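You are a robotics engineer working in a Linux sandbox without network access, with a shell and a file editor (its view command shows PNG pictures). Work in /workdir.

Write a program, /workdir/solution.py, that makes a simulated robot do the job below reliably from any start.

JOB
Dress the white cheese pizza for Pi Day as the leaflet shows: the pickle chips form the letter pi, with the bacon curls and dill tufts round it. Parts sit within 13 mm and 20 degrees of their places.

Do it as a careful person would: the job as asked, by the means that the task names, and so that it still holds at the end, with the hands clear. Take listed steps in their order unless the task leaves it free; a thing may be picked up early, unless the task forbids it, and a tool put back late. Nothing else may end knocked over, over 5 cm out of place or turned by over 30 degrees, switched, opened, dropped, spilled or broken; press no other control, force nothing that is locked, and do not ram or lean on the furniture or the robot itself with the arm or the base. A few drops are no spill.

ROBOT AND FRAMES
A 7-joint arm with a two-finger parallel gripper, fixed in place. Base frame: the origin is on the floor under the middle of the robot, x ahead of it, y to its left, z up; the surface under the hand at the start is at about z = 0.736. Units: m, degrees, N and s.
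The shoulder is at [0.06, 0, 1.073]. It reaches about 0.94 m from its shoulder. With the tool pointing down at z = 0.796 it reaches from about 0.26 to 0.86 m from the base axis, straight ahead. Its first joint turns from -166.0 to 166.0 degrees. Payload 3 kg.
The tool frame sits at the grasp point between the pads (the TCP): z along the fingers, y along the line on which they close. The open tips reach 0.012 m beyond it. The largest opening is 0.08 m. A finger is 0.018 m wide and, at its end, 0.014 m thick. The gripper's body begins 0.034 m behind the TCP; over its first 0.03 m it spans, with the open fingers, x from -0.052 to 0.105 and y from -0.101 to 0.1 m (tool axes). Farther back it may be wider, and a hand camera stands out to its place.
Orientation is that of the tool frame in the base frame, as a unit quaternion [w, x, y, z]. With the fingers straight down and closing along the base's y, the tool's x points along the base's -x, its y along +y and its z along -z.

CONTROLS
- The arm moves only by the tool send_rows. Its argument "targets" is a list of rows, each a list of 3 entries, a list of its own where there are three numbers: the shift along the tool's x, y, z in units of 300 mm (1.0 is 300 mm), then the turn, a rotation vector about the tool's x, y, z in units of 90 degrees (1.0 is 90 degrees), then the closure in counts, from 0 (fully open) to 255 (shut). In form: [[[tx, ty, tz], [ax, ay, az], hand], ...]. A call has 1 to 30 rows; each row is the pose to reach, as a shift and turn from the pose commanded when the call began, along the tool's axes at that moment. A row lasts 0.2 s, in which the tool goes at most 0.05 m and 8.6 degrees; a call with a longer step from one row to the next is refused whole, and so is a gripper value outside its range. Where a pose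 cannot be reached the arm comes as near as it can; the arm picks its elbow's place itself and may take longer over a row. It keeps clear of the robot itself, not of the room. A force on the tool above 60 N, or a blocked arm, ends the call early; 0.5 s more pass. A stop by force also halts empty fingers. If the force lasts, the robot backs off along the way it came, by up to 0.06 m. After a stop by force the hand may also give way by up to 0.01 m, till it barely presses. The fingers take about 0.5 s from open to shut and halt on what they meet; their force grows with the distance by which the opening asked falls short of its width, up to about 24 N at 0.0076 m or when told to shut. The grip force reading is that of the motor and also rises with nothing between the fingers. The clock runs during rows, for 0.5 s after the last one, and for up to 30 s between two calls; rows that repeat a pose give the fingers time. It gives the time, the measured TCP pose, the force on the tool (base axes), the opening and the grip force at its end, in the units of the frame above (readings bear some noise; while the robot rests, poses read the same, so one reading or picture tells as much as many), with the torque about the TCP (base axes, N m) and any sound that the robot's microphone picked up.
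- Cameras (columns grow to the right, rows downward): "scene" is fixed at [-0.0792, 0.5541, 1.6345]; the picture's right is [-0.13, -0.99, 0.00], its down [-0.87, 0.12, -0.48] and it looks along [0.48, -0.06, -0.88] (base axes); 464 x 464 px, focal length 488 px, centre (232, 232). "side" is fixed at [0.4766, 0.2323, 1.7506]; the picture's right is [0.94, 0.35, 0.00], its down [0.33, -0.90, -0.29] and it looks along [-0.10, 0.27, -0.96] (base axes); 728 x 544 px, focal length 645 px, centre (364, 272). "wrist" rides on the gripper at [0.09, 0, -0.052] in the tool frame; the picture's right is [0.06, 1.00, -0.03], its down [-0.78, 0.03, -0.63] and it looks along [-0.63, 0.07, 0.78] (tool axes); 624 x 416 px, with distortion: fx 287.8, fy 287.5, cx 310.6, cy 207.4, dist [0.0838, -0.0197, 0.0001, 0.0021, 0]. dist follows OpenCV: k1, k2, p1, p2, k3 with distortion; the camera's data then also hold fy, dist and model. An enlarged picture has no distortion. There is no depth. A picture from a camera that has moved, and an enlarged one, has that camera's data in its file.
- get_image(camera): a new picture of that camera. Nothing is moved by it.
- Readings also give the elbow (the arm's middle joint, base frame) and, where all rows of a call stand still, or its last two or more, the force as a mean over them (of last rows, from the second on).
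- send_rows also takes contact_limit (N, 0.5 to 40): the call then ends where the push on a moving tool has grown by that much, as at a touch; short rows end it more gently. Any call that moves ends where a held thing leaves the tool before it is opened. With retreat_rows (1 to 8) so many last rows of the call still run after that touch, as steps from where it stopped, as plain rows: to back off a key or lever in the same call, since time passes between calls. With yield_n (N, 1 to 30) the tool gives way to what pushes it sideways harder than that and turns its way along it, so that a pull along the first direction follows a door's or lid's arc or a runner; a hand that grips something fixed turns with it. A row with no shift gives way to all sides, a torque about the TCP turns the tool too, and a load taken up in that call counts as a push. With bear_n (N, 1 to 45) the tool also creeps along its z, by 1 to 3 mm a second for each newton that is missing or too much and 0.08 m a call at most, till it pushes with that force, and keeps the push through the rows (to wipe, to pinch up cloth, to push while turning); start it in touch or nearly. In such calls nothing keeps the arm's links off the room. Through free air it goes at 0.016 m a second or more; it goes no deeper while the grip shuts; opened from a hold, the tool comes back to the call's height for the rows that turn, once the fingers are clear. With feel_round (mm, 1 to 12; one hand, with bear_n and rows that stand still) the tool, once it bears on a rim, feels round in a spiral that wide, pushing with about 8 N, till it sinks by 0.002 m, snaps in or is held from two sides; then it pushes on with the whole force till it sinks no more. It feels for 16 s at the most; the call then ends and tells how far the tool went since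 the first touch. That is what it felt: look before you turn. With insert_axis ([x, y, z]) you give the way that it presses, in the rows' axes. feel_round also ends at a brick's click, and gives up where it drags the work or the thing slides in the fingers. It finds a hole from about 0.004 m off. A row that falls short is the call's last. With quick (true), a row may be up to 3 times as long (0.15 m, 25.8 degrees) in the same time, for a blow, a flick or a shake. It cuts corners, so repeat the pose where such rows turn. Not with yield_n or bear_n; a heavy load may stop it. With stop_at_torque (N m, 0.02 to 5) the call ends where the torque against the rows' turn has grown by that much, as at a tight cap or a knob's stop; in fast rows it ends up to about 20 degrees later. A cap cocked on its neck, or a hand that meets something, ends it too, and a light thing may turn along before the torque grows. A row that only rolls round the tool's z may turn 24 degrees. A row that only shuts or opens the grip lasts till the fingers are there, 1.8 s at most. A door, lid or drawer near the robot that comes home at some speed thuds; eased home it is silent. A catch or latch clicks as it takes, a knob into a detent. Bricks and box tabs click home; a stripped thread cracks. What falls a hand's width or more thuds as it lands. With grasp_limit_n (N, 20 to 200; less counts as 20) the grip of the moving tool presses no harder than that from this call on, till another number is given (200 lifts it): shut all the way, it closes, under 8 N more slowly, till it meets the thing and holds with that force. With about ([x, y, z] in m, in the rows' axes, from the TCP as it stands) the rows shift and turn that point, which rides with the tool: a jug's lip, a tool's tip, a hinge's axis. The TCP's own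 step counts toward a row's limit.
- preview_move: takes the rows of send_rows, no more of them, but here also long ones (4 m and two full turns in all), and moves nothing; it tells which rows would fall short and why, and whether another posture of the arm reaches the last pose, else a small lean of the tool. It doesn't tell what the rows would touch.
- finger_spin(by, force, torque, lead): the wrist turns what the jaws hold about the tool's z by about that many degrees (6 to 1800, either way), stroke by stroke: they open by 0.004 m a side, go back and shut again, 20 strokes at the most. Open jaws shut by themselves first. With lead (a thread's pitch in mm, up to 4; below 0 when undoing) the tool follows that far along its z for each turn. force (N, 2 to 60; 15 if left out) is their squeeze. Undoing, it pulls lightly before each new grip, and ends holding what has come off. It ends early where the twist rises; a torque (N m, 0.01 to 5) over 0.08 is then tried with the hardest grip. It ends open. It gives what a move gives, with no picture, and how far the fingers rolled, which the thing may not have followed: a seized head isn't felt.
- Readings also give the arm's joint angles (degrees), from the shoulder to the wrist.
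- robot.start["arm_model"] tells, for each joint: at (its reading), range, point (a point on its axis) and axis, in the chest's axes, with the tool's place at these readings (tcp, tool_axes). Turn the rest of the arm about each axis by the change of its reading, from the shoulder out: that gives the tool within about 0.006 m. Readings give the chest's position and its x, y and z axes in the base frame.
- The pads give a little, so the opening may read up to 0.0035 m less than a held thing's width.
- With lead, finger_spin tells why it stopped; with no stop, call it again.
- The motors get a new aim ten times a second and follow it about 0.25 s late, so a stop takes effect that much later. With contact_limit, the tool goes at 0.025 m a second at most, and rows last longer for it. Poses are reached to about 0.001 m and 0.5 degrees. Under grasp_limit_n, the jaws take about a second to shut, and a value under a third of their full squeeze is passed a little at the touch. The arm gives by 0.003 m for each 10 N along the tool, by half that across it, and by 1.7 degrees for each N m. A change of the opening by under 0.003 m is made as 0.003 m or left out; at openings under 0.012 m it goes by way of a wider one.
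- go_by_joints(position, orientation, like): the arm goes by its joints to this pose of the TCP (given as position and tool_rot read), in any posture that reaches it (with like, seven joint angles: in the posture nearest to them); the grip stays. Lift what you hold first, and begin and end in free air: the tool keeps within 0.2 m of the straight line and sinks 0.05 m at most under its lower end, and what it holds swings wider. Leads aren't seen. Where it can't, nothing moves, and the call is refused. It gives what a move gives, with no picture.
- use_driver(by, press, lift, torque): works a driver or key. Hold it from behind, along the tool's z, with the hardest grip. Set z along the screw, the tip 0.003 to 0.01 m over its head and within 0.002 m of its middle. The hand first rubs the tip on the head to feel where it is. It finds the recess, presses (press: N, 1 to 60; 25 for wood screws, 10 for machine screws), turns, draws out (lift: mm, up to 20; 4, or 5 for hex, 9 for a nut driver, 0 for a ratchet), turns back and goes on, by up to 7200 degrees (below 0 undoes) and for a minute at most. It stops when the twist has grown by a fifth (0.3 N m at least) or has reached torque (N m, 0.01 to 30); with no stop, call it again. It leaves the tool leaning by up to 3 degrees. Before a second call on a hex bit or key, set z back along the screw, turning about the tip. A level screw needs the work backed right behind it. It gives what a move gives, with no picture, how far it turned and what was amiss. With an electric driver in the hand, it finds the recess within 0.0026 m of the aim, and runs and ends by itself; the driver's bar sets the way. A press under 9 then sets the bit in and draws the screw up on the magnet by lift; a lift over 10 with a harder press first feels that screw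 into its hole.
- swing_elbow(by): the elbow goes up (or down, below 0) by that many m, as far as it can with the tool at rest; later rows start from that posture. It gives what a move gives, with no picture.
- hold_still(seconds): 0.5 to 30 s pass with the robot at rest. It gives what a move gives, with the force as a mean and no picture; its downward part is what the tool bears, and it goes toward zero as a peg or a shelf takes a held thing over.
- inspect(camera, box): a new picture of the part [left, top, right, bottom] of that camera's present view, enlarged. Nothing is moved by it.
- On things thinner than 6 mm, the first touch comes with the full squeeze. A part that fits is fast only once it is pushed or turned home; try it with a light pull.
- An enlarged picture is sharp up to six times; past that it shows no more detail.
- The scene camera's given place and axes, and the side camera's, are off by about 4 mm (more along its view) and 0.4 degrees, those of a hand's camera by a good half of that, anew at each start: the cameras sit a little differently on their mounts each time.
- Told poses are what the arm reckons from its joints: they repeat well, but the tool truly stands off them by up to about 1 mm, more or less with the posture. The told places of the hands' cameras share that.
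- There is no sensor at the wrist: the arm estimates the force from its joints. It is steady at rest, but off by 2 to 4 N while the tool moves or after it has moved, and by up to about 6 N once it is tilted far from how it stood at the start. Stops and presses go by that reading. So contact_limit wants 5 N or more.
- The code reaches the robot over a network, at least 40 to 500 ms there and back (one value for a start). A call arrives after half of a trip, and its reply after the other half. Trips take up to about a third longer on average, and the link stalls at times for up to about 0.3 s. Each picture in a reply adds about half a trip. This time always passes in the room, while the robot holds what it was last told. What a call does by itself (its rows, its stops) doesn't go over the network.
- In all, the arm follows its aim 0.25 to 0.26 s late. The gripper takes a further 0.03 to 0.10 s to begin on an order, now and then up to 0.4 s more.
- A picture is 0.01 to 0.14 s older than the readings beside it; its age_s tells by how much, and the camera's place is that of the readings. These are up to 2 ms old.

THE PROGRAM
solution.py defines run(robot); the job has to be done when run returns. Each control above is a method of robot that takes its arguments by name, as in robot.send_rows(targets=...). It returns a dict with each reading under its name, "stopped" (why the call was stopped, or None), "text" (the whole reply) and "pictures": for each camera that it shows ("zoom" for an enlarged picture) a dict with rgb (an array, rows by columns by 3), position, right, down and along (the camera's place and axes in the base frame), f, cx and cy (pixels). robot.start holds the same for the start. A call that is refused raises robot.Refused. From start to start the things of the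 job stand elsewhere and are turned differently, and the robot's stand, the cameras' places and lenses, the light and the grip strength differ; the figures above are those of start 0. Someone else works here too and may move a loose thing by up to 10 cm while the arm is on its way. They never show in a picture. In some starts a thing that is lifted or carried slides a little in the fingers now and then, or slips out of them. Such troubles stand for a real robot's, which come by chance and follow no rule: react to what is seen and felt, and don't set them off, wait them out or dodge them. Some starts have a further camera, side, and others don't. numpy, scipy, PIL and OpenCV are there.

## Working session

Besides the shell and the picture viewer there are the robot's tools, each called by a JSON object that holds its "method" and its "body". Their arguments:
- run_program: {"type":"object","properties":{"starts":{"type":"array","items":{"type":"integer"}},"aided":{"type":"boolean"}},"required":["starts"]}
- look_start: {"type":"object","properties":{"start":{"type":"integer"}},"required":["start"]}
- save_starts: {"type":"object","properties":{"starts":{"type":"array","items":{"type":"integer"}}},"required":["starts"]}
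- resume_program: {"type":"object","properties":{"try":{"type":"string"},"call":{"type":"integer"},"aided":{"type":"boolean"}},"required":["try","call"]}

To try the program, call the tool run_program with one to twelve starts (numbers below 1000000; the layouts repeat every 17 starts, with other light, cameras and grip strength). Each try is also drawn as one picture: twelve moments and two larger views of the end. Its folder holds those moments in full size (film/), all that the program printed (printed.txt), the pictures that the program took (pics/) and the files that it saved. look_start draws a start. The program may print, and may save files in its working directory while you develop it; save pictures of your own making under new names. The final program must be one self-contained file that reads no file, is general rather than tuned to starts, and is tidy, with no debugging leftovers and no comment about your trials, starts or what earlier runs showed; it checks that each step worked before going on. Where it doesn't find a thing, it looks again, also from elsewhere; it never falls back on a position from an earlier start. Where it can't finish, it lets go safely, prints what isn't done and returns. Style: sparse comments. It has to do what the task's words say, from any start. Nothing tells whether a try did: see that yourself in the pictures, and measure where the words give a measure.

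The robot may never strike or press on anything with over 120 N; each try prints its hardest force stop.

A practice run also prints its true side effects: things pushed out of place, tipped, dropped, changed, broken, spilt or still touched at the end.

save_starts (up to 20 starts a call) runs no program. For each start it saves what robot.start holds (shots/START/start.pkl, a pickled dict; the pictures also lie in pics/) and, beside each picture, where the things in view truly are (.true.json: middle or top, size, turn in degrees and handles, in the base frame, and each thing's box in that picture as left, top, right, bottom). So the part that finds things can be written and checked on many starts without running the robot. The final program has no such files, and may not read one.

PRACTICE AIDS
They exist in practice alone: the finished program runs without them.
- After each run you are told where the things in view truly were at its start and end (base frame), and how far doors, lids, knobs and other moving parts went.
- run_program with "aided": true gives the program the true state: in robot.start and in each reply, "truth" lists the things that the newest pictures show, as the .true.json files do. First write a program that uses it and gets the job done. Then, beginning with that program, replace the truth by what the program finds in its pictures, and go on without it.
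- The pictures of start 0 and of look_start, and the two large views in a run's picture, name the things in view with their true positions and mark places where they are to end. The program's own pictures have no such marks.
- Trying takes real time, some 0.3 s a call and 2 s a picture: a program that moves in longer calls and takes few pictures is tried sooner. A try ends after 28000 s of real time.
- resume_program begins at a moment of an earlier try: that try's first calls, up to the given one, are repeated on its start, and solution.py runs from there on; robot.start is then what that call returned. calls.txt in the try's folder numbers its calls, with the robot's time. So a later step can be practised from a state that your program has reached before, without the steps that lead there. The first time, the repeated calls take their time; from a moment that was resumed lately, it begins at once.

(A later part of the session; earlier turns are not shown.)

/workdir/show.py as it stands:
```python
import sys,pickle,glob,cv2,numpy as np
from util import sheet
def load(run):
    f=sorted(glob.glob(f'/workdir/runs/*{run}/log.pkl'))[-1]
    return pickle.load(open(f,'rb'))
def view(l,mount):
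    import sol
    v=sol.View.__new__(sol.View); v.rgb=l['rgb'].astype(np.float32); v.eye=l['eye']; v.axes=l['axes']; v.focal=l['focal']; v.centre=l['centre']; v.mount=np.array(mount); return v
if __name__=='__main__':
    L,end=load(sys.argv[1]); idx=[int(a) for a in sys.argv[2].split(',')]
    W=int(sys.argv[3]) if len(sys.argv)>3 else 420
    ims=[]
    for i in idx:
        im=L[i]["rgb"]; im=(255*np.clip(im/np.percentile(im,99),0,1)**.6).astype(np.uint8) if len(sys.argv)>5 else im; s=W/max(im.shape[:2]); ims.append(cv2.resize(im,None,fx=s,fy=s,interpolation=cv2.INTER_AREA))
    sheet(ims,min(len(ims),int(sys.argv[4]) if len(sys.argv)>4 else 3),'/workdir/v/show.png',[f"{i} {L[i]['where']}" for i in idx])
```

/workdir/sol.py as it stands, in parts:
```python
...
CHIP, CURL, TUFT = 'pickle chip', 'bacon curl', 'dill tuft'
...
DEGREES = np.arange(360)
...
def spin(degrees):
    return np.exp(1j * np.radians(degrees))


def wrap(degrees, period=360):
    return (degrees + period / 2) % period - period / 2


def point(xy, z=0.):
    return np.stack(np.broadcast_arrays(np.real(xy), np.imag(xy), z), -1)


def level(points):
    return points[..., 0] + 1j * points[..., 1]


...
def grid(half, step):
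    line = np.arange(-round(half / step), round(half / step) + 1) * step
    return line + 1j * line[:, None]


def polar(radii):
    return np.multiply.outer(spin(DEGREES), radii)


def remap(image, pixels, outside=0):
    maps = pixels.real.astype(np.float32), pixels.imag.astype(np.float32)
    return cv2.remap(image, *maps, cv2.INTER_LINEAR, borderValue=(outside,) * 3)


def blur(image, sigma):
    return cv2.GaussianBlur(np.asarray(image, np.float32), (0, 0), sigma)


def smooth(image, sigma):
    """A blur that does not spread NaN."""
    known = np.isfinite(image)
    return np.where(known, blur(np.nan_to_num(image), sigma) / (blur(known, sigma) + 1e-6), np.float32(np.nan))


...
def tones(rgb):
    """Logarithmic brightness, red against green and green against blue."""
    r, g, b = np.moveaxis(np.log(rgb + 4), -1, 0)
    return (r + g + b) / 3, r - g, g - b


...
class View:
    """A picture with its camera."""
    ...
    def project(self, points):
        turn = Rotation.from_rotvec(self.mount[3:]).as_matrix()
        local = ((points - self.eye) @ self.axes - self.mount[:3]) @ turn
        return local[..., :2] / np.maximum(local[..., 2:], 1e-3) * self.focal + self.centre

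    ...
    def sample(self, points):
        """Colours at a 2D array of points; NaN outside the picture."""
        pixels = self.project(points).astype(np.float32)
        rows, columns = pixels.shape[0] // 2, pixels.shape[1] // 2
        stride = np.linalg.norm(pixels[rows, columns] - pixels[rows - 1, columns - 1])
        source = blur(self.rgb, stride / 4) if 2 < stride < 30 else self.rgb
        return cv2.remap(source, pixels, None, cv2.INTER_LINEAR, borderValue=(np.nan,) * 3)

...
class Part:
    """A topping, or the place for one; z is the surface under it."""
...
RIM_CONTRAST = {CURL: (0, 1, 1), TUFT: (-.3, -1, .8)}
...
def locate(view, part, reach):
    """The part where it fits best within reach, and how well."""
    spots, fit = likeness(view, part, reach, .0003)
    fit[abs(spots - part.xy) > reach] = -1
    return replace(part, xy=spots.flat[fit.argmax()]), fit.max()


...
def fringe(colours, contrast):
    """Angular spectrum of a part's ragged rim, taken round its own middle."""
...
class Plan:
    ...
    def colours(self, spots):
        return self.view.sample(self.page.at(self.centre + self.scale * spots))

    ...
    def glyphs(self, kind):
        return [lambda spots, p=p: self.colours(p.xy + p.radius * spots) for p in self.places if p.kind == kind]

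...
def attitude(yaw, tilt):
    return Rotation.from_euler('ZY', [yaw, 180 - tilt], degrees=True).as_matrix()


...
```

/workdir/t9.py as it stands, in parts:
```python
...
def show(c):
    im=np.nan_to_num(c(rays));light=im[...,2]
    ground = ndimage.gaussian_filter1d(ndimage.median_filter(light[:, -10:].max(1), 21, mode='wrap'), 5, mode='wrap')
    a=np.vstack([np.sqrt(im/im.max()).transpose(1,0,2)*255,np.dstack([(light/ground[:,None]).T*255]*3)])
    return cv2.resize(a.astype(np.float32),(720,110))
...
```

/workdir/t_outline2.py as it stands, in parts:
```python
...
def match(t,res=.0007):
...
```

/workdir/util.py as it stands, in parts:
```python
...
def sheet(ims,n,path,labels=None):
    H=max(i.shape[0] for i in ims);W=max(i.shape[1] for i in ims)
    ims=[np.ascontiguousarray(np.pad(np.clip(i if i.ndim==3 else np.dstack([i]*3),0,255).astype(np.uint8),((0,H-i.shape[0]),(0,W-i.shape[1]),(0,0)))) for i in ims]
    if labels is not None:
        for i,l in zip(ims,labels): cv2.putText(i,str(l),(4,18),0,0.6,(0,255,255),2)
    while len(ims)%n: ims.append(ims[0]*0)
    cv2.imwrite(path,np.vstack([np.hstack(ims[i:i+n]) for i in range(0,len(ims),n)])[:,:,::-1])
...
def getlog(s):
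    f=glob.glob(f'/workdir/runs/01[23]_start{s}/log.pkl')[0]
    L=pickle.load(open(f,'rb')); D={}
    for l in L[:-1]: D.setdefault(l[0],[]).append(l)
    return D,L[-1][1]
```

View /workdir/runs/032_start33/film.png

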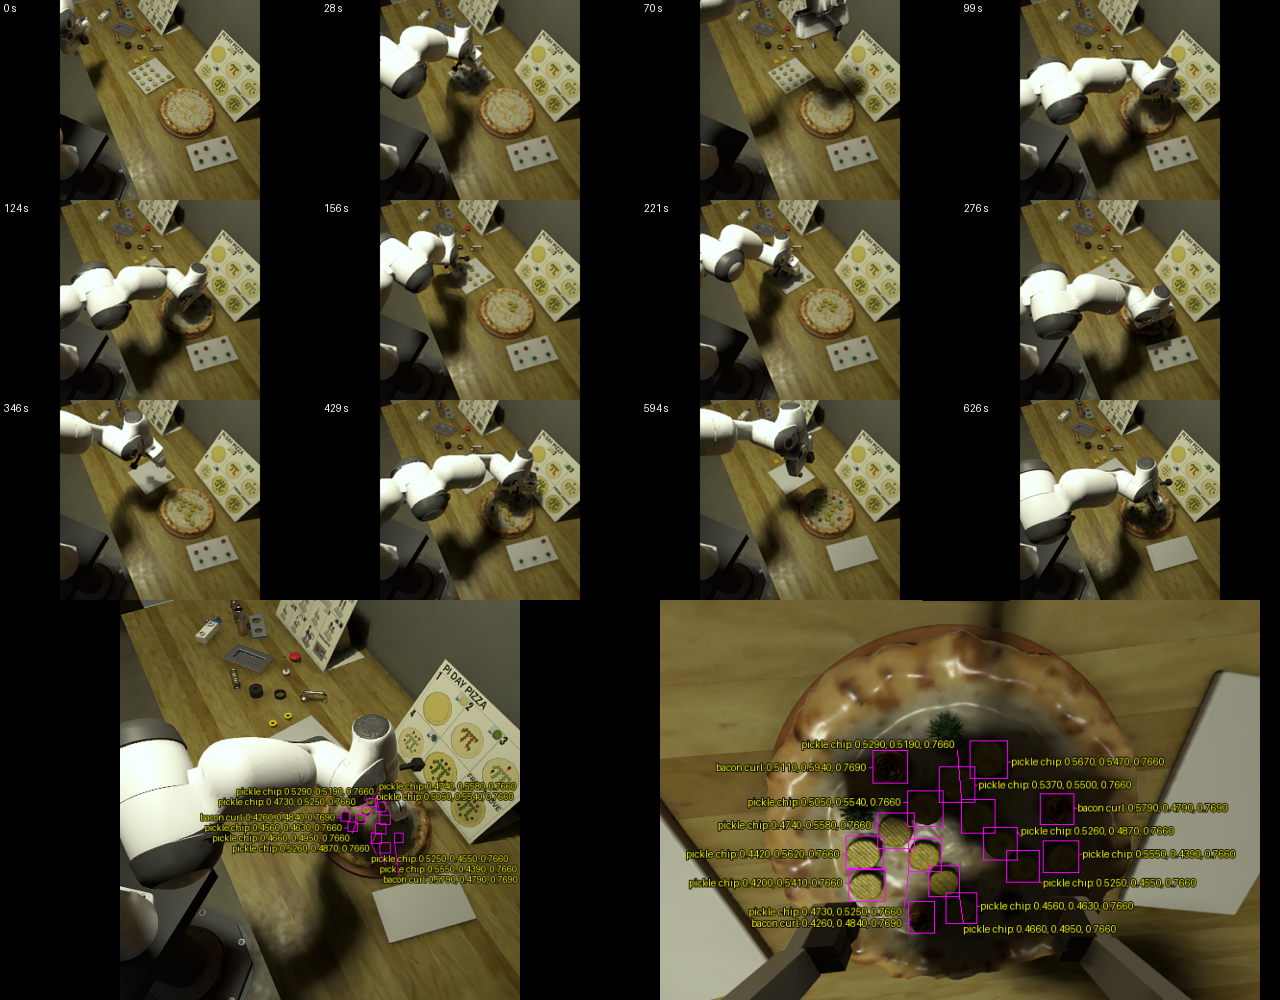

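```bash
cd /workdir && cat > tr.py <<'EOF'
import sys,glob,re
# compact trace: one line per top-level action
for f in sorted(glob.glob(f'/workdir/runs/*{sys.argv[1]}/trace.txt'))[-1:]:
    out=[]
    for l in open(f):
        l=l.rstrip()
        if l.startswith('> carry'):
            m=re.match(r'> carry\s+<(\w+) ([\d.-]+),([\d.-]+) z[\d.]+ t(\S+)> <\w+ ([\d.-]+),([\d.-]+) z([\d.]+) t\S+> (.*)',l)
            out.append(f"C {m[1]} {m[2][1:5]},{m[3][1:5]} t{m[4]} > {m[5][1:5]},{m[6][1:5]} "+m[8].replace(' tilt0','').replace(' drop0','')); continue
        if l.startswith('>'): out.append(re.sub(r'0(\.\d\d\d)\d',r'\1',re.sub(r' z[\d.]+','',l[2:]))); continue
        if not out: out.append('')
        m=re.match(r'\s+locate\[\S+\] V(\d+)( hang)? fit (\S+) off (\S+)',l)
        if m: out[-1]+=f" {'h' if m[2] else 'V'+m[1]+':'}{m[3].lstrip('0')}/{abs(complex(m[4])):.0f}"; continue
        m=re.match(r'\s+#(\d+) (\S+) w(\S+)/(\S+) f(\S+) F(\[.*?\]) q(\[.*?\])(.*)',l)
        if m:
            why='LEFT' if 'left the tool' in l else 'TOUCH' if 'force on the tool changed' in l else m[8][:90] if 'ODD' in l else ''
            if m[2]=='set_hand' and not why:
                if float(m[5])>.35 or float(m[3])<float(m[4])-9: out[-1]+=f" f{m[5]}"
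            else: out[-1]+=f" #{m[1]}{m[2]}:{why}"+(m[6] if not why and m[2] in('go','feel') else '')
            continue
        if re.match(r'\s+(pick|pizza_stayed|carry|examine) .*-> True',l) or '-> None' in l and not 'survey' in l: continue
        m=re.match(r'\s+(\w+) .*-> False',l)
        if m: out[-1]+=f' {m[1].upper()}-NO'; continue
        out[-1]+=' '+re.sub(r' mount .*|-> |None ','',' '.join(l.split()))
    a=int(sys.argv[2]) if len(sys.argv)>2 else 0; b=int(sys.argv[3]) if len(sys.argv)>3 else None
    print('\n'.join(o[:330] for o in out[a:b]))
EOF
python tr.py 032_start33; python tr.py 032_start19
```

```text
 #1find_pizza: find_pizza <pizza 0.5100,0.5150 z0.7650 R0.1400 t0.0> measure_pizza V4 <pizza 0.5012,0.5147 z0.7650 R0.1480 t353.0> survey parts [13, 3, 3] unknown 19 boards 2 #27feel:TOUCH #29feel:TOUCH touch 0.2408+0.733j 0.7465 0.7417 measure_pizza V16 <pizza 0.4991,0.5109 z0.7629 R0.1486 t353.0> #39stand_back: survey parts [1
C chip .237,.562 t155 > .535,.551 c0.1 y98>116 @81s V20:.66/1 f5.1 h.29/6 V21:.14/11 h.33/5 V23:.63/0
C chip .188,.587 t106 > .504,.554 c0.5 y96>163 @106s V24:.62/1 f2.9 h.35/6 V25:.16/5 h.31/7 V27:.44/0
C chip .143,.613 t167 > .528,.519 c0.1 y80>86 @127s V28:.74/1 f3.3 h.32/8 V29:.14/8 h.38/6 V31:.44/1
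C chip .099,.641 t54 > .472,.558 c0.6 y224>163 @149s V32:.77/0 f1.3 h.47/7 V33:.14/9 h.39/4 V35:.52/1
C chip .263,.610 t112 > .472,.526 c0.5 y22>83 @172s V36:.75/1 f2.8 h.27/6 V37:.12/9 h.31/8 V39:.39/2
C chip .217,.635 t147 > .465,.495 c0.4 y50>76 @194s V40:.74/1 f4.5 h.28/5 V41:.11/8 h.30/7 V43:.40/4
C chip .170,.660 t169 > .525,.488 c0.3 y82>86 @214s V44:.71/1 f3.1 h.29/8 V45:.15/10 h.28/5 V47:.52/2
C chip .125,.690 t172 > .525,.455 c0.3 y91>92 @235s V48:.72/0 f0.6 h.37/7 V49:.11/11 h.28/4 V51:.44/2
C chip .291,.656 t51 > .553,.442 c0.9 y197>139 @257s V52:.73/1 f5.0 h.35/8 V53:.15/11 h.32/7 V55:.41/2
C chip .245,.683 t155 > .567,.547 c0.3 y153>171 @279s V56:.81/0 h.40/6 V57:.15/9 h.34/6 V59:.52/3
C chip .197,.706 t150 > .441,.562 c0.2 y145>168 @300s V60:.75/1 f1.2 h.35/4 V61:.17/11 h.30/7 V63:.51/1
C chip .150,.734 t86 > .418,.540 c4.9 y73>160 drop7 @321s V64:.80/1 f3.2 h.44/1 V65:.14/12 h.53/1 V67:.53/2
examine  <chip .317,.704 tNone> @343s V70:.91/3
C chip .318,.701 t22 > .455,.465 c0.1 y116>87 @351s V71:.65/2 f2.5 h.38/6 V72:.22/2 h.29/6 V74:.51/2
review  @372s measure_pizza V76 <pizza 0.4994,0.5118 z0.7629 R0.1491 t353.0> survey parts [13, 3, 3] unknown 6 boards 2
examine  <curl .622,.309 tNone> @389s V83:.86/2
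C curl .622,.307 t1 > .424,.483 c0.3 y163>155 @392s V84:.81/2 f4.6 h.47/0 V85:.19/10 h.54/1 V87:.67/2
examine  <curl .660,.349 tNone> @412s V88:.85/1
C curl .660,.348 t305 > .510,.594 c0.2 y60>108 @414s V89:.79/1 f6.1 h.67/5 V90:.07/11 h.54/4 V92:.69/3
examine  <curl .732,.420 tNone> @436s V93:.85/2
C curl .731,.419 t5 > .578,.479 c1.8 y158>146 tilt-7 @438s V94:.81/2 f6.0 h.33/4 V95:.12/7 h.63/3 V97:.72/2
review  @457s measure_pizza V99 <pizza 0.4994,0.5121 z0.7629 R0.1491 t353.0> survey parts [13, 3, 3] unknown 3 boards 2
examine  <curl .579,.480 t-7> @475s V106:.84/1 V107:.83/2 V108:.85/0
examine  <curl .426,.485 t-7> @482s V109:.85/2 V110:.84/1 V111:.76/1
examine  <curl .512,.595 t353> @489s V112:.82/1 V113:.81/1
examine  <tuft .657,.277 tNone> @493s V114:.88/1
C tuft .657,.277 t159 > .555,.583 c5.9 y203>37 drop5 @496s V115:.86/1 f3.5 h.53/8 V116:.24/12 h.57/8 V118:.76/2
examine  <tuft .557,.583 tNone> @518s V119:.85/1
examine  <tuft .713,.318 tNone> @522s V120:.88/2 V121:.88/1
C tuft .712,.317 t111 > .466,.590 c5.5 y156>38 drop5 @527s V122:.86/1 f4.1 h.56/8 V123:.09/6 h.68/3 V125:.80/1
examine  <tuft .466,.589 tNone> @549s V126:.84/0
examine  <tuft .770,.365 tNone> @553s V127:.87/2
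C tuft .769,.363 t328 > .487,.429 c2.8 y21>46 tilt7 @556s V128:.85/1 f4.4 h.46/8 V129:.14/4 h.51/8 V131:.83/3
examine  <tuft .489,.431 tNone> @579s V132:.89/1
review  @582s measure_pizza V134 <pizza 0.4997,0.5121 z0.7629 R0.1491 t353.0> survey parts [13, 3, 3] unknown 0 boards 2
examine  <curl .579,.480 t357> @599s V141:.83/1 V142:.82/1 V143:.84/0
examine  <curl .426,.485 t351> @606s V144:.85/1 V145:.84/0 V146:.79/1
examine  <curl .512,.595 t353> @613s V147:.82/2 V148:.80/1 V149:.83/1
examine  <tuft .490,.431 t351> @620s V150:.89/1
examine  <tuft .466,.590 t352> @622s V151:.86/1
examine  <tuft .558,.585 t353> @624s V152:.81/2 real 775s cpu 22s
 #1find_pizza: find_pizza <pizza 0.4900,0.4900 z0.7650 R0.1400 t0.0> measure_pizza V4 <pizza 0.4832,0.4885 z0.7650 R0.1450 t356.0> survey parts [13, 3, 3] unknown 19 boards 2 #27feel:TOUCH #29feel:TOUCH touch 0.2662+0.6334j 0.7563 0.7478 measure_pizza V16 <pizza 0.4826,0.4862 z0.7666 R0.1456 t355.0> survey parts [13, 3, 3] unkno
C chip .274,.597 t151 > .511,.495 c0.1 y92>116 @82s V20:.76/1 f9.5 h.36/8 V21:.08/8 h.25/8 V23:.66/2
C chip .227,.625 t103 > .516,.526 c1.0 y185>77 @110s V24:.81/0 f0.8 h.50/6 V25:.07/12 h.45/4 V27:.69/1
C chip .183,.654 t163 > .485,.529 c0.2 y153>165 @134s V28:.78/1 #74set_hand:LEFT f1.1 h.62/6 V29:.12/8 h.61/6 V31:.59/1
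C chip .303,.643 t109 > .454,.532 c0.8 y107>173 @159s V32:.75/1 f0.9 h.63/5 V33:.04/12 h.59/4 V35:.66/1
C chip .142,.684 t51 > .455,.500 c0.3 y141>85 @182s V36:.81/0 f1.5 h.45/6 V37:.06/5 h.41/6 V39:.39/2
C chip .259,.670 t143 > .450,.469 c0.7 y51>83 @206s V40:.75/1 f1.0 h.55/7 V41:.10/6 h.42/7 V43:.41/0
C chip .214,.698 t165 > .440,.440 c0.2 y64>74 @230s V44:.76/1 #131set_hand:LEFT f1.4 h.50/8 V45:.10/11 h.40/4 V47:.49/1
C chip .171,.731 t168 > .508,.464 c0.1 y99>106 @255s V48:.77/0 f1.5 h.45/2 V49:.05/12 h.42/5 V51:.48/2
C chip .333,.687 t47 > .510,.433 c0.3 y130>78 @282s V52:.79/0 f1.0 h.59/3 V53:.12/5 h.49/3 V55:.47/1
C chip .290,.716 t152 > .537,.420 c1.0 y118>141 @305s V56:.73/1 f2.0 h.38/8 V57:.08/10 h.44/8 V59:.70/1
C chip .244,.743 t146 > .547,.524 c0.3 y142>171 @330s V60:.76/0 f0.7 h.52/8 V61:.10/5 h.57/7 V63:.44/2
C chip .200,.773 t81 > .423,.534 c0.9 y82>176 @355s V64:.75/1 f0.6 h.49/3 V65:.06/11 h.55/3 V67:.55/2
C chip .366,.731 t19 > .404,.509 c8.7 y61>37 tilt7 drop7 @381s V68:.75/3 f0.5 h.53/2 V69:.10/9 h.47/3 V71:.45/3
review  @410s measure_pizza V73 <pizza 0.4823,0.4865 z0.7666 R0.1456 t356.0> #230stand_back: survey parts [13, 3, 3] unknown 6 boards 2
examine  <curl .673,.343 tNone> @435s V80:.85/2
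C curl .673,.341 t247 > .410,.455 c0.7 y55>164 @439s V81:.81/0 f5.1 h.59/1 V82:.03/8 h.69/1 #253feel:TOUCH V84:.77/2
examine  <curl .700,.387 tNone> @464s V85:.85/2
C curl .701,.385 t113 > .488,.567 c0.9 y181>64 @466s V86:.81/1 f6.6 h.43/8 V87:.04/11 h.58/4 #269feel:TOUCH V89:.77/3
examine  <curl .780,.418 tNone> @491s V90:.86/3
C curl .781,.415 t243 > .560,.459 c6.3 y212>-35 tilt-18 @495s V91:.78/1 f5.9 h.71/1 V92:.16/12 h.74/1 V94:.78/2
review  @524s measure_pizza V96 <pizza 0.4838,0.4873 z0.7666 R0.1456 t356.0> survey parts [13, 3, 3] unknown 3 boards 2
examine  <curl .561,.461 t-4> @546s V103:.84/1 V104:.81/2 V105:.81/2 V106:.82/0
examine  <curl .489,.570 t-4> @559s V107:.79/1 V108:.80/1 V109:.82/0
examine  <curl .413,.457 t356> @567s V110:.82/1 V111:.84/0 V112:.83/0
examine  <curl .562,.461 tNone> @576s V113:.84/1 V114:.82/0 V115:.81/0 V116:.81/1
C curl .562,.461 tNone > .660,.327 c0.2 y141>127 @587s V117:.80/2 f6.0 h.64/4 V118:.20/12 h.42/1 V120:.81/1
examine  <curl .661,.326 tNone> @610s V121:.85/1
C curl .661,.326 t343 > .562,.459 c0.3 y134>147 @612s V122:.81/1 f9.1 h.45/5 V123:.05/5 h.59/3 V125:.78/2
review  @634s measure_pizza V127 <pizza 0.4841,0.4876 z0.7666 R0.1456 t356.0> survey parts [13, 3, 3] unknown 3 boards 2
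examine  <curl .563,.461 t356> @654s V134:.84/1 V135:.83/1 V136:.82/1 V137:.82/0
examine  <curl .414,.457 t358> @666s V138:.83/1 V139:.84/0 V140:.81/0
examine  <curl .489,.569 t354> @674s V141:.81/1 V142:.81/0 V143:.77/1
examine  <curl .564,.461 tNone> @682s V144:.82/0 V145:.81/0 V146:.83/1
C curl .563,.460 t357 > .562,.460 c0.2 y144>143 @690s V147:.80/3 f9.3 h.63/3 V148:.19/12 h.63/2 V150:.79/2
review  @710s measure_pizza V152 <pizza 0.4838,0.4873 z0.7666 R0.1456 t356.0> survey parts [13, 3, 3] unknown 3 boards 2
examine  <curl .565,.460 t356> @730s V159:.83/1 V160:.83/1 V161:.80/2 V162:.81/0
examine  <curl .489,.570 t353> @742s V163:.77/1 V164:.80/0 V165:.80/0
examine  <curl .414,.458 t358> @750s V166:.80/1 V167:.84/1 V168:.83/1
let_go  @760s real 938s cpu 24s
```

```bash
cd /workdir && cat > crop.py <<'EOF'
import sys,numpy as np,cv2
from show import load,view
from util import sheet
from sol import *
def norm(im): 
    im=np.nan_to_num(im); return 255*np.clip(im/np.percentile(im,97),0,1)**.65
def held(l,m,n=200):
    v=view(l,m); A=attitude(*l['pose'][3:]); c=v.project(l['pose'][:3]+A[:,2]*.008); s=v.focal*.026/.11
    g=grid(1,2/n); return norm(remap(blur(v.rgb,.6),complex(*c)+s*g))
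def top(l,m,key='part',n=200,k=2.2):
    v=view(l,m); p=Part(**l['loc'][key]); p=locate(v,p,.008)[0]
    return norm(v.sample(point(p.xy+p.radius*k*grid(1,2/n).conj(),p.z+p.height*.8)))
if __name__=='__main__':
    ims=[];lab=[]
    for a in sys.argv[1:]:
        if '_' in a: L,e=load(a); continue
        f=held if a[0]=='h' else top
        for i in map(int,a[1:].split(',')): ims.append(f(L[i],e['mount'])); lab.append(i)
    sheet(ims,min(6,len(ims)),'/workdir/v/show.png',lab)
EOF
python crop.py 032_start19 t103,104,105,106,107,110 h21,25,29,57,69,87 032_start33 h21,41,90,116,123,129
```

```text
(no output)
```

View /workdir/v/show.png

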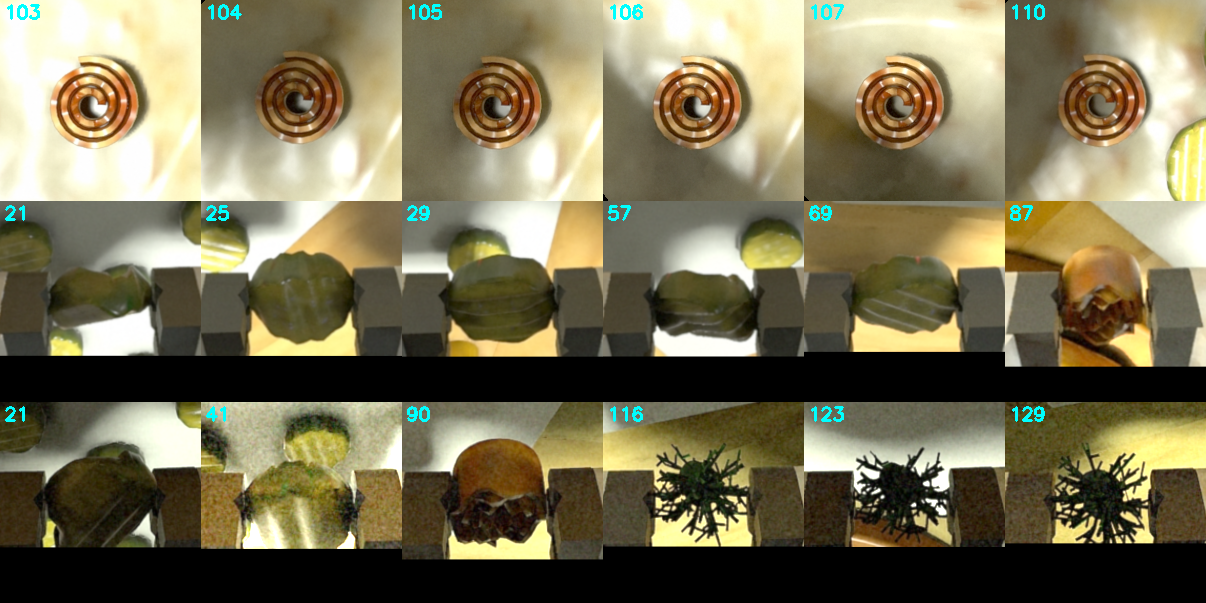

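```bash
cd /workdir && cat > t15.py <<'EOF'
import sys,numpy as np
from show import load
from sol import *
for r in sys.argv[1:]:
    L,e=load(r); out=[]
    for i,l in enumerate(L):
        if l['held'] and l['truth']:
            A=attitude(*l['pose'][3:])
            t=min(l['truth'],key=lambda t:np.linalg.norm(t['centre']-l['pose'][:3])); d=(t['centre']-l['pose'][:3])@A*1e3
            if np.linalg.norm(d)<25: out.append(f"{i}:{t['tilt']:.0f}({d[0]:.0f},{d[2]:.0f})w{l['width']*1e3/t['size'][0]/10:.0f}f{l['force']:.0f}d{(l['pose'][3]-t['yaw'])%180:.0f}")
    print(r,*out)
EOF
python t15.py 017_start33 032_start33 032_start19; for r in 028 029 030 031; do echo $r; cut -c1-80 runs/${r}_start33/trace.txt | head -3; done
```

```text
017_start33 21:2(0,7)w94f2d124 22:2(1,7)w94f3d123 25:2(-1,6)w94f3d116 26:2(1,6)w94f3d116 29:7(1,2)w92f1d5 30:8(2,3)w92f1d5 33:3(-2,7)w92f1d17 34:3(-3,7)w92f1d16 37:1(-1,8)w93f2d99 38:1(1,7)w93f1d99 41:5(1,7)w93f1d163 42:4(1,7)w93f1d163 45:3(1,7)w93f1d170 46:3(0,6)w93f1d171 49:2(0,6)w93f1d97 50:2(1,6)w93f2d97 53:5(1,7)w94f2d77 54:5(0,7)w94f1d78 57:27(2,6)w89f4d116 58:27(2,5)w89f5d116 61:4(1,7)w93f1d14 62:4(0,7)w94f1d14 65:8(2,7)w92f9d71 66:10(0,7)w92f9d71 72:2(1,7)w93f2d141 73:3(0,7)w93f2d141 77:0(1,7)w97f4d161 78:0(2,8)w97f4d162 82:0(2,7)w97f5d112 83:1(2,7)w97f5d112 87:0(3,8)w97f4d70 88:0(4,8)w97f4d70 91:0(1,8)w96f3d15 92:0(1,8)w96f3d16
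032_start33 21:16(1,7)w90f4d132 22:16(2,6)w90f4d132 25:4(-1,7)w90f4d167 26:5(0,8)w90f3d167 29:1(1,8)w92f4d93 30:1(2,7)w92f4d94 33:2(1,10)w97f2d170 34:3(1,9)w97f1d169 37:0(0,6)w89f3d87 38:0(2,6)w89f3d88 41:5(-0,7)w89f4d81 42:4(0,7)w89f4d81 45:0(2,7)w89f3d92 46:0(1,7)w89f3d93 49:1(0,9)w97f2d98 50:0(-0,9)w97f1d97 53:22(1,6)w91f6d143 54:22(1,6)w91f5d142 57:1(0,10)w95f1d176 58:1(1,9)w95f0d175 61:0(0,9)w96f1d173 62:1(1,9)w96f1d173 65:1(0,12)w98f2d166 66:1(2,12)w98f3d166 72:2(3,6)w92f3d93 73:2(2,6)w92f2d92 85:0(1,10)w97f5d160 86:0(1,10)w97f5d160 90:0(1,10)w96f5d113 91:0(2,10)w96f6d112 95:0(2,9)w97f7d150 96:0(2,9)w97f6d150
032_start19 21:33(-0,7)w90f7d114 22:33(-0,7)w90f7d115 25:0(1,8)w93f1d80 26:1(1,8)w93f2d80 29:2(1,8)w93f1d169 30:2(1,8)w93f1d169 33:1(0,8)w94f0d177 34:0(1,9)w94f0d178 37:0(1,8)w94f1d90 38:1(1,8)w94f1d90 41:0(-0,7)w91f1d87 42:1(-0,7)w91f1d88 45:4(-0,9)w93f1d76 46:4(1,8)w93f1d77 49:1(0,9)w93f2d110 50:1(1,9)w93f1d111 53:0(2,9)w94f1d82 54:1(0,9)w94f1d82 57:25(0,5)w89f3d144 58:26(1,5)w89f2d143 61:2(1,8)w93f1d174 62:1(1,8)w93f1d174 65:0(0,8)w93f1d178 66:1(1,9)w93f1d179 69:3(-0,8)w94f1d42 70:4(-1,9)w94f1d42 82:1(-0,9)w91f5d164 83:0(1,10)w91f5d165 87:0(1,9)w91f7d67 88:1(1,8)w91f7d70 92:0(2,8)w93f6d148 93:0(2,8)w93f6d148 118:0(1,8)w93f6d143 119:0(1,7)w93f5d143 123:0(0,9)w91f9d152 124:0(1,10)w91f9d151 148:1(2,8)w91f9d148 149:0(2,8)w91f8d147
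028
V1 gap 5 d48 w21 21.7/5.1 up 21.7/5.2 -> off 0.6 dturn 2 up 0.69 down 0.33
V4 gap 5 d48 w-21 21.7/4.0 up 21.7/4.1 -> off 3.4 dturn 1 up 0.68 down 0.36
V7 gap 5 d42 w21 21.7/4.9 up 21.7/4.9 -> off 0.7 dturn 0 up 0.71 down 0.33
029
V1 g5.5 d40 t-18 w20.8 21.8/7.1 up 21.8/6.8 off 0.8 dturn 1 up 0.71
V4 g5.5 d50 t-18 w20.8 21.8/4.7 up 21.8/4.8 off 3.9 dturn 1 up 0.70
V7 g5.5 d62 t-18 w20.8 21.6/4.1 up 21.6/4.3 off 0.3 dturn -4 up 0.70
030
V0 g1.5 d0 w25.1 25.0/1.3 (25.0/0.5) tilt 1 dz 3 off 2 dt 0 
V1 g1.5 d35 w25.1 25.5/2.4 (25.5/2.9) tilt 6 dz 3 off 2 dt 0 
V2 g1.5 d70 w25.1 23.9/5.5 (24.8/8.7) tilt 25 dz 4 off 2 dt 3 
031
V0 g3 d0 w25.7 26.0/1.1 tilt 0 dz 2 off 2 dt 0 
V1 g3 d35 w25.7 26.0/0.1 tilt 3 dz 2 off 1 dt 0 
V2 g3 d70 w25.7 25.6/1.7 tilt 1 dz 2 off 1 dt -1 
```

```bash
cd /workdir && for r in 030 031; do awk '{for(i=1;i<=NF;i++) if($i=="tilt") printf "%s%s%s:%s ", $2,$3,$4,$(i+1)}' runs/${r}_start33/trace.txt; echo; done
```

```text
g1.5d0w25.1:1 g1.5d35w25.1:6 g1.5d70w25.1:25 g1.5d105w25.1:0 g1.5d140w25.1:2 g1.5d0w24.2:3 g1.5d35w24.2:8 g1.5d70w24.2:11 g1.5d105w24.2:2 g1.5d140w24.2:1 g1.5d0w23.2:1 g1.5d35w23.2:12 g1.5d70w23.2:1 g1.5d105w23.2:3 g1.5d140w23.2:5 g0.4d0w25.1:8 g0.4d35w25.1:2 g0.4d70w25.1:2 g0.4d105w25.1:0 g0.4d140w25.1:2 g0.4d0w24.2:8 g0.4d35w24.2:18 g0.4d70w24.2:33 g0.4d105w24.2:1 g0.4d140w24.2:4 g0.4d0w23.2:1 g0.4d35w23.2:23 g0.4d70w23.2:2 g0.4d105w23.2:16 g0.4d140w23.2:7 g1.5d0w21.3:0 g1.5d23w21.3:1 g1.5d46w21.3:1 g1.5d69w21.3:1 g1.5d92w21.3:0 g1.5d115w21.3:0 g1.5d138w21.3:1 g1.5d161w21.3:0 g4d0w20.7:1 g4d23w20.7:0 g4d46w20.7:0 g4d69w20.7:0 g4d92w20.7:0 g4d115w20.7:0 g4d138w20.7:0 g4d161w20.7:0 
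g3d0w25.7:0 g3d35w25.7:3 g3d70w25.7:1 g3d105w25.7:0 g3d140w25.7:0 g3d165w25.7:0 g3d0w24.5:0 g3d35w24.5:12 g3d70w24.5:25 g3d105w24.5:1 g3d140w24.5:2 g3d165w24.5:3 g4.3d0w25.7:1 g4.3d35w25.7:0 g4.3d70w25.7:1 g4.3d105w25.7:2 g4.3d140w25.7:4 g4.3d165w25.7:1 g4.3d0w24.5:2 g4.3d35w24.5:14 g4.3d70w24.5:2 g4.3d105w24.5:2 g4.3d140w24.5:1 g4.3d165w24.5:3 g1.5d0w26:1 g1.5d35w26:6 g1.5d70w26:0 g1.5d105w26:10 g1.5d140w26:4 g1.5d165w26:1 g3d0w20:5 g3d35w20:36 g3d70w20:22 g3d105w20:14 g3d140w20:1 g3d165w20:38 g1.5d0w20:2 g1.5d35w20:4 g1.5d70w20:8 g1.5d105w20:34 g1.5d140w20:2 g1.5d165w20:39 
```

```bash
cd /workdir && cat > t16.py <<'EOF'
import util,pickle,numpy as np,sol,glob,os
from sol import *
from show import load,view
M=pickle.load(open('mounts.pkl','rb'));PL=pickle.load(open('plans.pkl','rb'))
def gather(runs):
    S={}
    def add(key,v,p,pl,y):
        g=grid(2,.02); z=p.z+p.height*(.9 if p.kind==CURL else .5)
        S.setdefault(key,[]).append((v.sample(point(p.xy+p.radius*g,z)),pl.fringes[p.kind],y))
    for s in range(17,33):
        D,info=util.getlog(s);t=info['truth'];zb=info['zb'];pl=PL[s]
        R=t[0]['size'][0]/2/.0921
        for l in D['down']:
            v=View(l[1]);v.mount=M[s];X=l[4]
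            tr=[x for x in t if np.allclose(x['centre'],X)]
            k=CURL if tr else TUFT
            p,q=locate(v,Part(k,complex(level(X)),zb,(np.mean([q.radius for q in pl.places if q.kind==k])-.0042)*R),.02)
            if q>.5: add((k,'old'),v,p,pl,tr[0]['yaw'] if tr else None)
    for r in runs:
        L,e=load(r)
        for l in L:
            if l['where']=='examine' and l['loc']['part']['kind']!=CHIP:
                v=view(l,e['mount']); p,q=locate(v,Part(**l['loc']['part']),.012)
                tr=[x for x in l['truth'] or [] if abs(complex(*x['centre'][:2])-p.xy)<.008]
                if q>.5: add((p.kind,r),v,p,PL[17],tr[0]['yaw'] if tr else None)
    pickle.dump(S,open('tops.pkl','wb')); return S
def col(im): return lambda g: remap(im,(g+2+2j)/.02,np.nan)
def test(S,kind,f,verbose=True):
    for k in S:
        if k[0]!=kind: continue
        out=[]
        for im,ref,y in S[k]:
            e,b=f(col(im),ref)
            a=e.argmax();sec=e[abs(wrap(np.arange(360)-a))>15].max()
            out.append((e.max(),sec,b.max(),0 if y is None else wrap(a-y)))
        o=np.array(out); bad=abs(o[:,3])>9
        print(' ',k[1],len(o),'peak',np.percentile(o[:,0],[0,10,50]).round(2),'ratio',np.percentile(o[:,0]/o[:,1],[0,10,50]).round(2),'over mirror',np.percentile(o[:,0]-o[:,2],[0,10,50]).round(2),'bad',bad.sum(),o[bad,0].round(2)[:5],'err',o[~bad,3].mean().round(1),o[~bad,3].std().round(1))
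if __name__=='__main__':
    S=gather(['032_start33','032_start19'])
    for c in ((0,1,1),(0,2,0),(-.3,2,0),(-.3,1.5,.5),(-.6,2,0)):
        print(c); test(S,CURL,lambda C,ref:np.fft.irfft(fringe(C,c)*[ref.conj(),ref],360)*180)
EOF
python t16.py
```

```text
(0, 1, 1)
  old 36 peak [0.42 0.58 0.67] ratio [1.47 1.62 2.75] over mirror [-0.01  0.28  0.43] bad 1 [0.42] err -1.8 1.0
  032_start33 20 peak [0.25 0.32 0.38] ratio [1.04 1.29 1.83] over mirror [-0.11 -0.03  0.15] bad 3 [0.27 0.32 0.25] err -0.4 2.0
  032_start19 41 peak [0.21 0.25 0.34] ratio [1.01 1.08 1.35] over mirror [-0.18 -0.07  0.04] bad 12 [0.43 0.36 0.22 0.41 0.37] err -0.4 1.8
(0, 2, 0)
  old 36 peak [0.5  0.56 0.72] ratio [1.18 2.06 3.52] over mirror [0.12 0.26 0.45] bad 0 [] err -1.9 0.9
  032_start33 20 peak [0.35 0.38 0.4 ] ratio [1.47 1.65 2.13] over mirror [0.12 0.14 0.22] bad 1 [0.44] err -2.3 1.5
  032_start19 41 peak [0.25 0.27 0.4 ] ratio [1.03 1.13 1.78] over mirror [-0.08 -0.    0.13] bad 8 [0.29 0.26 0.34 0.27 0.26] err -1.7 1.5
(-0.3, 2, 0)
  old 36 peak [0.26 0.41 0.64] ratio [1.05 1.41 2.51] over mirror [-0.1   0.06  0.31] bad 1 [0.35] err -1.1 1.4
  032_start33 20 peak [0.25 0.27 0.33] ratio [1.   1.02 1.2 ] over mirror [0.   0.04 0.08] bad 13 [0.32 0.33 0.27 0.32 0.25] err -0.3 1.5
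  032_start19 41 peak [0.24 0.27 0.32] ratio [1.01 1.05 1.26] over mirror [-0.05 -0.03  0.04] bad 24 [0.35 0.47 0.43 0.31 0.26] err 0.1 2.5
(-0.3, 1.5, 0.5)
  old 36 peak [0.26 0.45 0.67] ratio [1.06 1.36 2.59] over mirror [-0.15  0.11  0.42] bad 3 [0.26 0.36 0.4 ] err -1.2 1.6
  032_start33 20 peak [0.25 0.25 0.34] ratio [1.01 1.04 1.26] over mirror [-0.1  -0.05  0.08] bad 8 [0.3  0.41 0.25 0.25 0.41] err 1.2 2.3
  032_start19 41 peak [0.22 0.27 0.32] ratio [1.   1.04 1.33] over mirror [-0.24 -0.11  0.02] bad 25 [0.31 0.5  0.43 0.29 0.3 ] err 1.2 1.8
(-0.6, 2, 0)
  old 36 peak [0.32 0.35 0.55] ratio [1.08 1.17 1.81] over mirror [-0.08 -0.02  0.14] bad 7 [0.36 0.47 0.34 0.38 0.4 ] err -0.6 1.6
  032_start33 20 peak [0.26 0.31 0.34] ratio [1.03 1.07 1.31] over mirror [-0.1  -0.09  0.04] bad 17 [0.43 0.34 0.32 0.34 0.31] err -0.7 0.5
  032_start19 41 peak [0.26 0.27 0.31] ratio [1.01 1.07 1.24] over mirror [-0.12 -0.09 -0.01] bad 35 [0.32 0.57 0.49 0.3  0.31] err 1.8 1.6
```

```bash
cd /workdir && cat > t17.py <<'EOF'
import pickle,numpy as np
from sol import *
from util import sheet
from crop import norm
def col(im): return lambda g: remap(im,(g+2+2j)/.02,np.nan)
S=pickle.load(open('tops.pkl','rb'))
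ims=[];pol=[]
for k,idx in (((CURL,'old'),(0,9,20)),((CURL,'032_start33'),(0,4,9)),((CURL,'032_start19'),(3,8))):
    for i in idx:
        im,ref,y=S[k][i]; C=col(im)
        ims.append(norm(C(grid(1.4,.01)*spin(y))))
PL=pickle.load(open('plans.pkl','rb'))
for s in (17,20): 
    ims.append(norm(PL[s].glyphs(CURL)[0](grid(1.4,.01))))
sheet(ims,5,'v/show.png')
EOF
python t17.py
```

```text
(no output)
```

View /workdir/v/show.png

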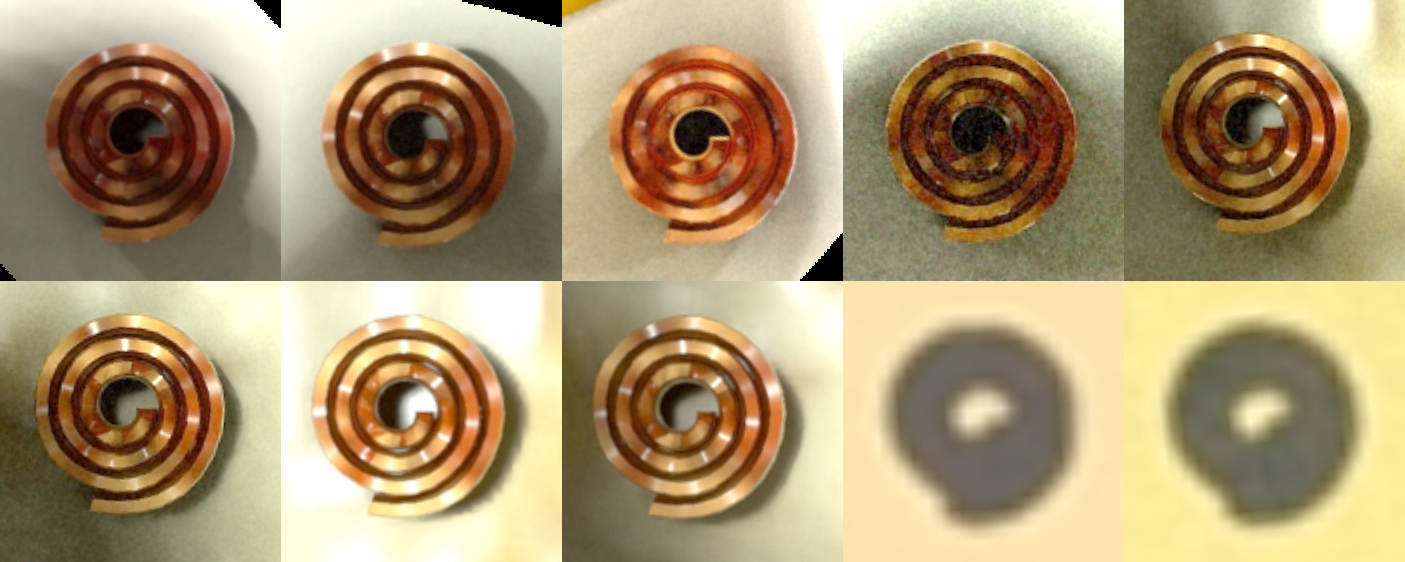

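```bash
cd /workdir && cat > t18.py <<'EOF'
import pickle,numpy as np
from sol import *
def col(im): return lambda g: remap(im,(g+2+2j)/.02,np.nan)
S=pickle.load(open('tops.pkl','rb'))
def coil(colours,pitch,hand=1):
    spots, inner = grid(1.2, .02), grid(.9, .02)
    red = np.log(colours(spots)[..., 0] + 4)
    detail = np.nan_to_num(smooth(red, 1) - smooth(red, 6))
    detail /= blur(abs(detail), 6) + .01
    wave = np.exp(2j * np.pi * abs(inner) / pitch - 1j*hand*np.angle(inner)) * (abs(abs(inner) - .57) < .25)
    fit = fftconvolve(detail, wave[::-1,::-1].conj(), 'valid') / abs(wave).sum()
    i=abs(fit).argmax()
    return grid(.3,.02).flat[i], fit.flat[i]
for pitch in (.26,.28,.3,.32):
    print(pitch)
    for k in S:
        if k[0]!=CURL: continue
        o=[]
        for im,ref,y in S[k]:
            c,f=coil(col(im),pitch); c2,f2=coil(col(im),pitch,-1)
            o.append((abs(f),abs(f2),f*spin(-y)/abs(f),c*spin(-y)))
        o=np.array(o); ph=np.angle(o[:,2]/o[:,2].mean(),deg=True)
        print('  ',k[1],np.percentile(o[:,0].real,[0,50]).round(2),np.percentile(o[:,1].real,[50,100]).round(2),(o[:,0]/o[:,1]).real.min().round(2),np.angle(o[:,2].mean(),deg=True).round(),ph.min().round(),ph.max().round(),o[:,3].mean().round(2))
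EOF
python t18.py
```

```text
0.26
   old [0.45 0.65] [0.36 0.4 ] 1.31 93.0 -27.0 21.0 (-0.08-0.02j)
   032_start33 [0.6  0.69] [0.37 0.39] 1.6 95.0 -5.0 4.0 (-0.16-0.08j)
   032_start19 [0.61 0.7 ] [0.37 0.4 ] 1.78 87.0 -4.0 9.0 (-0.17-0.07j)
0.28
   old [0.41 0.6 ] [0.34 0.39] 1.32 156.0 -25.0 21.0 (-0.08-0.02j)
   032_start33 [0.55 0.63] [0.35 0.36] 1.54 157.0 -4.0 4.0 (-0.16-0.08j)
   032_start19 [0.57 0.64] [0.34 0.36] 1.74 149.0 -4.0 10.0 (-0.17-0.07j)
0.3
   old [0.37 0.53] [0.32 0.37] 1.31 -150.0 -23.0 25.0 (-0.08-0.02j)
   032_start33 [0.49 0.54] [0.3  0.33] 1.48 -149.0 -4.0 4.0 (-0.16-0.08j)
   032_start19 [0.5  0.57] [0.31 0.34] 1.65 -157.0 -5.0 10.0 (-0.17-0.07j)
0.32
   old [0.33 0.45] [0.29 0.33] 1.14 -101.0 -25.0 28.0 (-0.08-0.02j)
   032_start33 [0.43 0.46] [0.27 0.3 ] 1.42 -101.0 -3.0 5.0 (-0.16-0.08j)
   032_start19 [0.43 0.49] [0.27 0.3 ] 1.58 -109.0 -6.0 10.0 (-0.17-0.07j)
```

```bash
cd /workdir && cat > t18.py <<'EOF'
import pickle,numpy as np
from sol import *
from util import sheet
from crop import norm
def col(im): return lambda g: remap(im,(g+2+2j)/.02,np.nan)
S=pickle.load(open('tops.pkl','rb'))
def coil(colours,pitch,hand=1):
    spots, inner = grid(1.2, .02), grid(.9, .02)
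    red = np.log(colours(spots)[..., 0] + 4)
    detail = np.nan_to_num(smooth(red, 1) - smooth(red, 6))
    detail /= blur(abs(detail), 6) + .01
    wave = np.exp(2j * np.pi * abs(inner) / pitch - 1j*hand*np.angle(inner)) * (abs(abs(inner) - .57) < .25)
    fit = fftconvolve(detail, wave[::-1,::-1].conj(), 'valid') / abs(wave).sum()
    i=abs(fit).argmax()
    return grid(.3,.02).flat[i], fit.flat[i]
A=[(col(im),y) for k in S if k[0]==CURL for im,ref,y in S[k]]
for pitch in (.22,.23,.24,.25,.26): 
    f=np.array([coil(C,pitch)[1]*spin(-y) for C,y in A]); print(pitch,abs(f).mean().round(3),np.angle(f.mean(),deg=True))
ims=[]
for C,y in A[::9]:
    c,f=coil(C,.245)
    ims.append(norm(C(c+polar(np.arange(.5,1.3,.01)).T*spin(y))))
sheet(ims,3,'v/show.png')
EOF
python t18.py
```

```text
0.22 0.651 -66.48381733711655
0.23 0.678 -21.90085633494733
0.24 0.688 18.829784507212068
0.25 0.684 56.2530198596994
0.26 0.668 90.77570112072443
```

View /workdir/v/show.png

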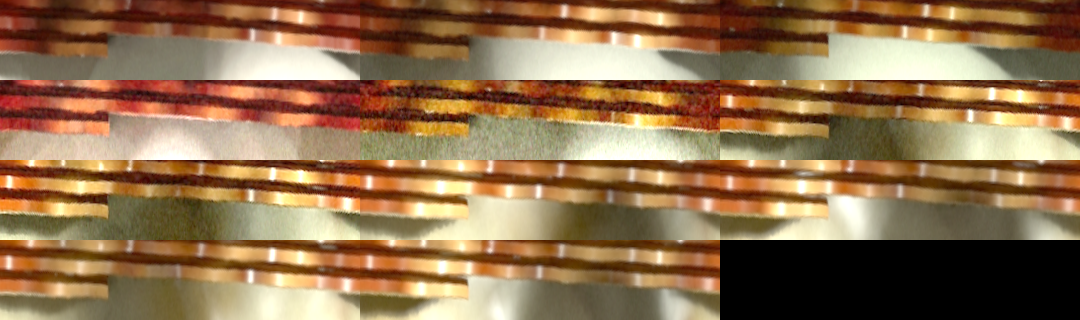

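```bash
cd /workdir && cat > t18.py <<'EOF'
import pickle,numpy as np
from sol import *
def col(im): return lambda g: remap(im,(g+2+2j)/.02,np.nan)
S=pickle.load(open('tops.pkl','rb'))
def coil(colours):
    spots = grid(.9, .02)
    red = np.log(colours(grid(1.2, .02))[..., 0] + 4)
    detail = np.nan_to_num(smooth(red, 1) - smooth(red, 6))
    spiral = spin(-360 * abs(spots) / .24) * np.sign(spots) * (abs(abs(spots) - .57) < .25)
    fit = abs(fftconvolve(detail / (blur(abs(detail), 6) + .01), spiral, 'valid')) / abs(spiral).sum()
    return grid(.3,.02).flat[fit.argmax()], fit.max()
A=[(col(im),y) for k in S if k[0]==CURL for im,ref,y in S[k]]
Cs=[coil(C) for C,y in A]; Ms=[coil(lambda g:C(np.conj(g))) for C,y in A]
print(np.percentile([c[1] for c in Cs],[0,5,50]),np.percentile([c[1] for c in Ms],[50,95,100]))
print('tufts',max(coil(col(im))[1] for k in S if k[0]==TUFT for im,ref,y in S[k]))
for con in ((0,1,0),(0,1,.3),(0,1,1)):
  for sg in (2,4,7):
    o=[]
    for (C,y),(c,f) in zip(A,Cs):
        s=np.nan_to_num(np.tensordot(con,tones(C(c+polar(np.linspace(.88,1.06,12))).mean(1)),1))
        e=-ndimage.gaussian_filter1d(s,sg,order=1,mode='wrap'); a=e.argmax()
        o.append((wrap(a-y-108),e.max()/e[abs(wrap(DEGREES-a))>15].max()))
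    o=np.array(o); print(con,sg,(abs(o[:,0])>9).sum(),np.percentile(o[:,0],[0,50,100]).round(1),np.percentile(o[:,1],[0,5,50]).round(2))
PL=pickle.load(open('plans.pkl','rb'))
print([int(np.fft.irfft(p.fringes[CURL]*1j,360).argmin()) for p in PL.values()])
EOF
python t18.py; python - <<'EOF'
import sys; sys.path.insert(0,'/workdir')
import os; os.chdir('/workdir')
from t16 import *
S=pickle.load(open('tops.pkl','rb'))
test(S,TUFT,lambda C,ref:np.fft.irfft(fringe(C,RIM_CONTRAST[TUFT])*[ref.conj(),ref],360)*180)
EOF
```

```text
[0.45568818 0.58274713 0.70813789] [0.37791537 0.40942472 0.41352448]
tufts 0.16518343015078985
(0, 1, 0) 2 11 [-126.    0.  139.] [1.   1.07 1.7 ]
(0, 1, 0) 4 27 [-127.    0.    3.] [1.   1.04 1.34]
(0, 1, 0) 7 41 [-87.   0.   4.] [1.   1.03 1.41]
(0, 1, 0.3) 2 9 [-127.    0.    2.] [1.   1.02 1.57]
(0, 1, 0.3) 4 28 [-86.   0.   3.] [1.   1.03 1.41]
(0, 1, 0.3) 7 35 [-87.   0.   4.] [1.02 1.07 1.42]
(0, 1, 1) 2 8 [-127.    0.  142.] [1.   1.02 1.53]
(0, 1, 1) 4 24 [-127.    0.  137.] [1.   1.02 1.36]
(0, 1, 1) 7 33 [-59.   0. 136.] [1.02 1.03 1.45]
[115, 115, 115, 115, 115, 115, 115, 115, 115, 115, 115, 116, 115, 116, 116, 115]
  old 29 peak [0.22 0.44 0.68] ratio [1.03 1.22 1.56] over mirror [0.   0.11 0.3 ] bad 0 [] err 0.0 0.0
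  032_start33 10 peak [0.45 0.48 0.67] ratio [1.03 1.13 1.59] over mirror [0.05 0.09 0.32] bad 0 [] err 0.0 0.0
```

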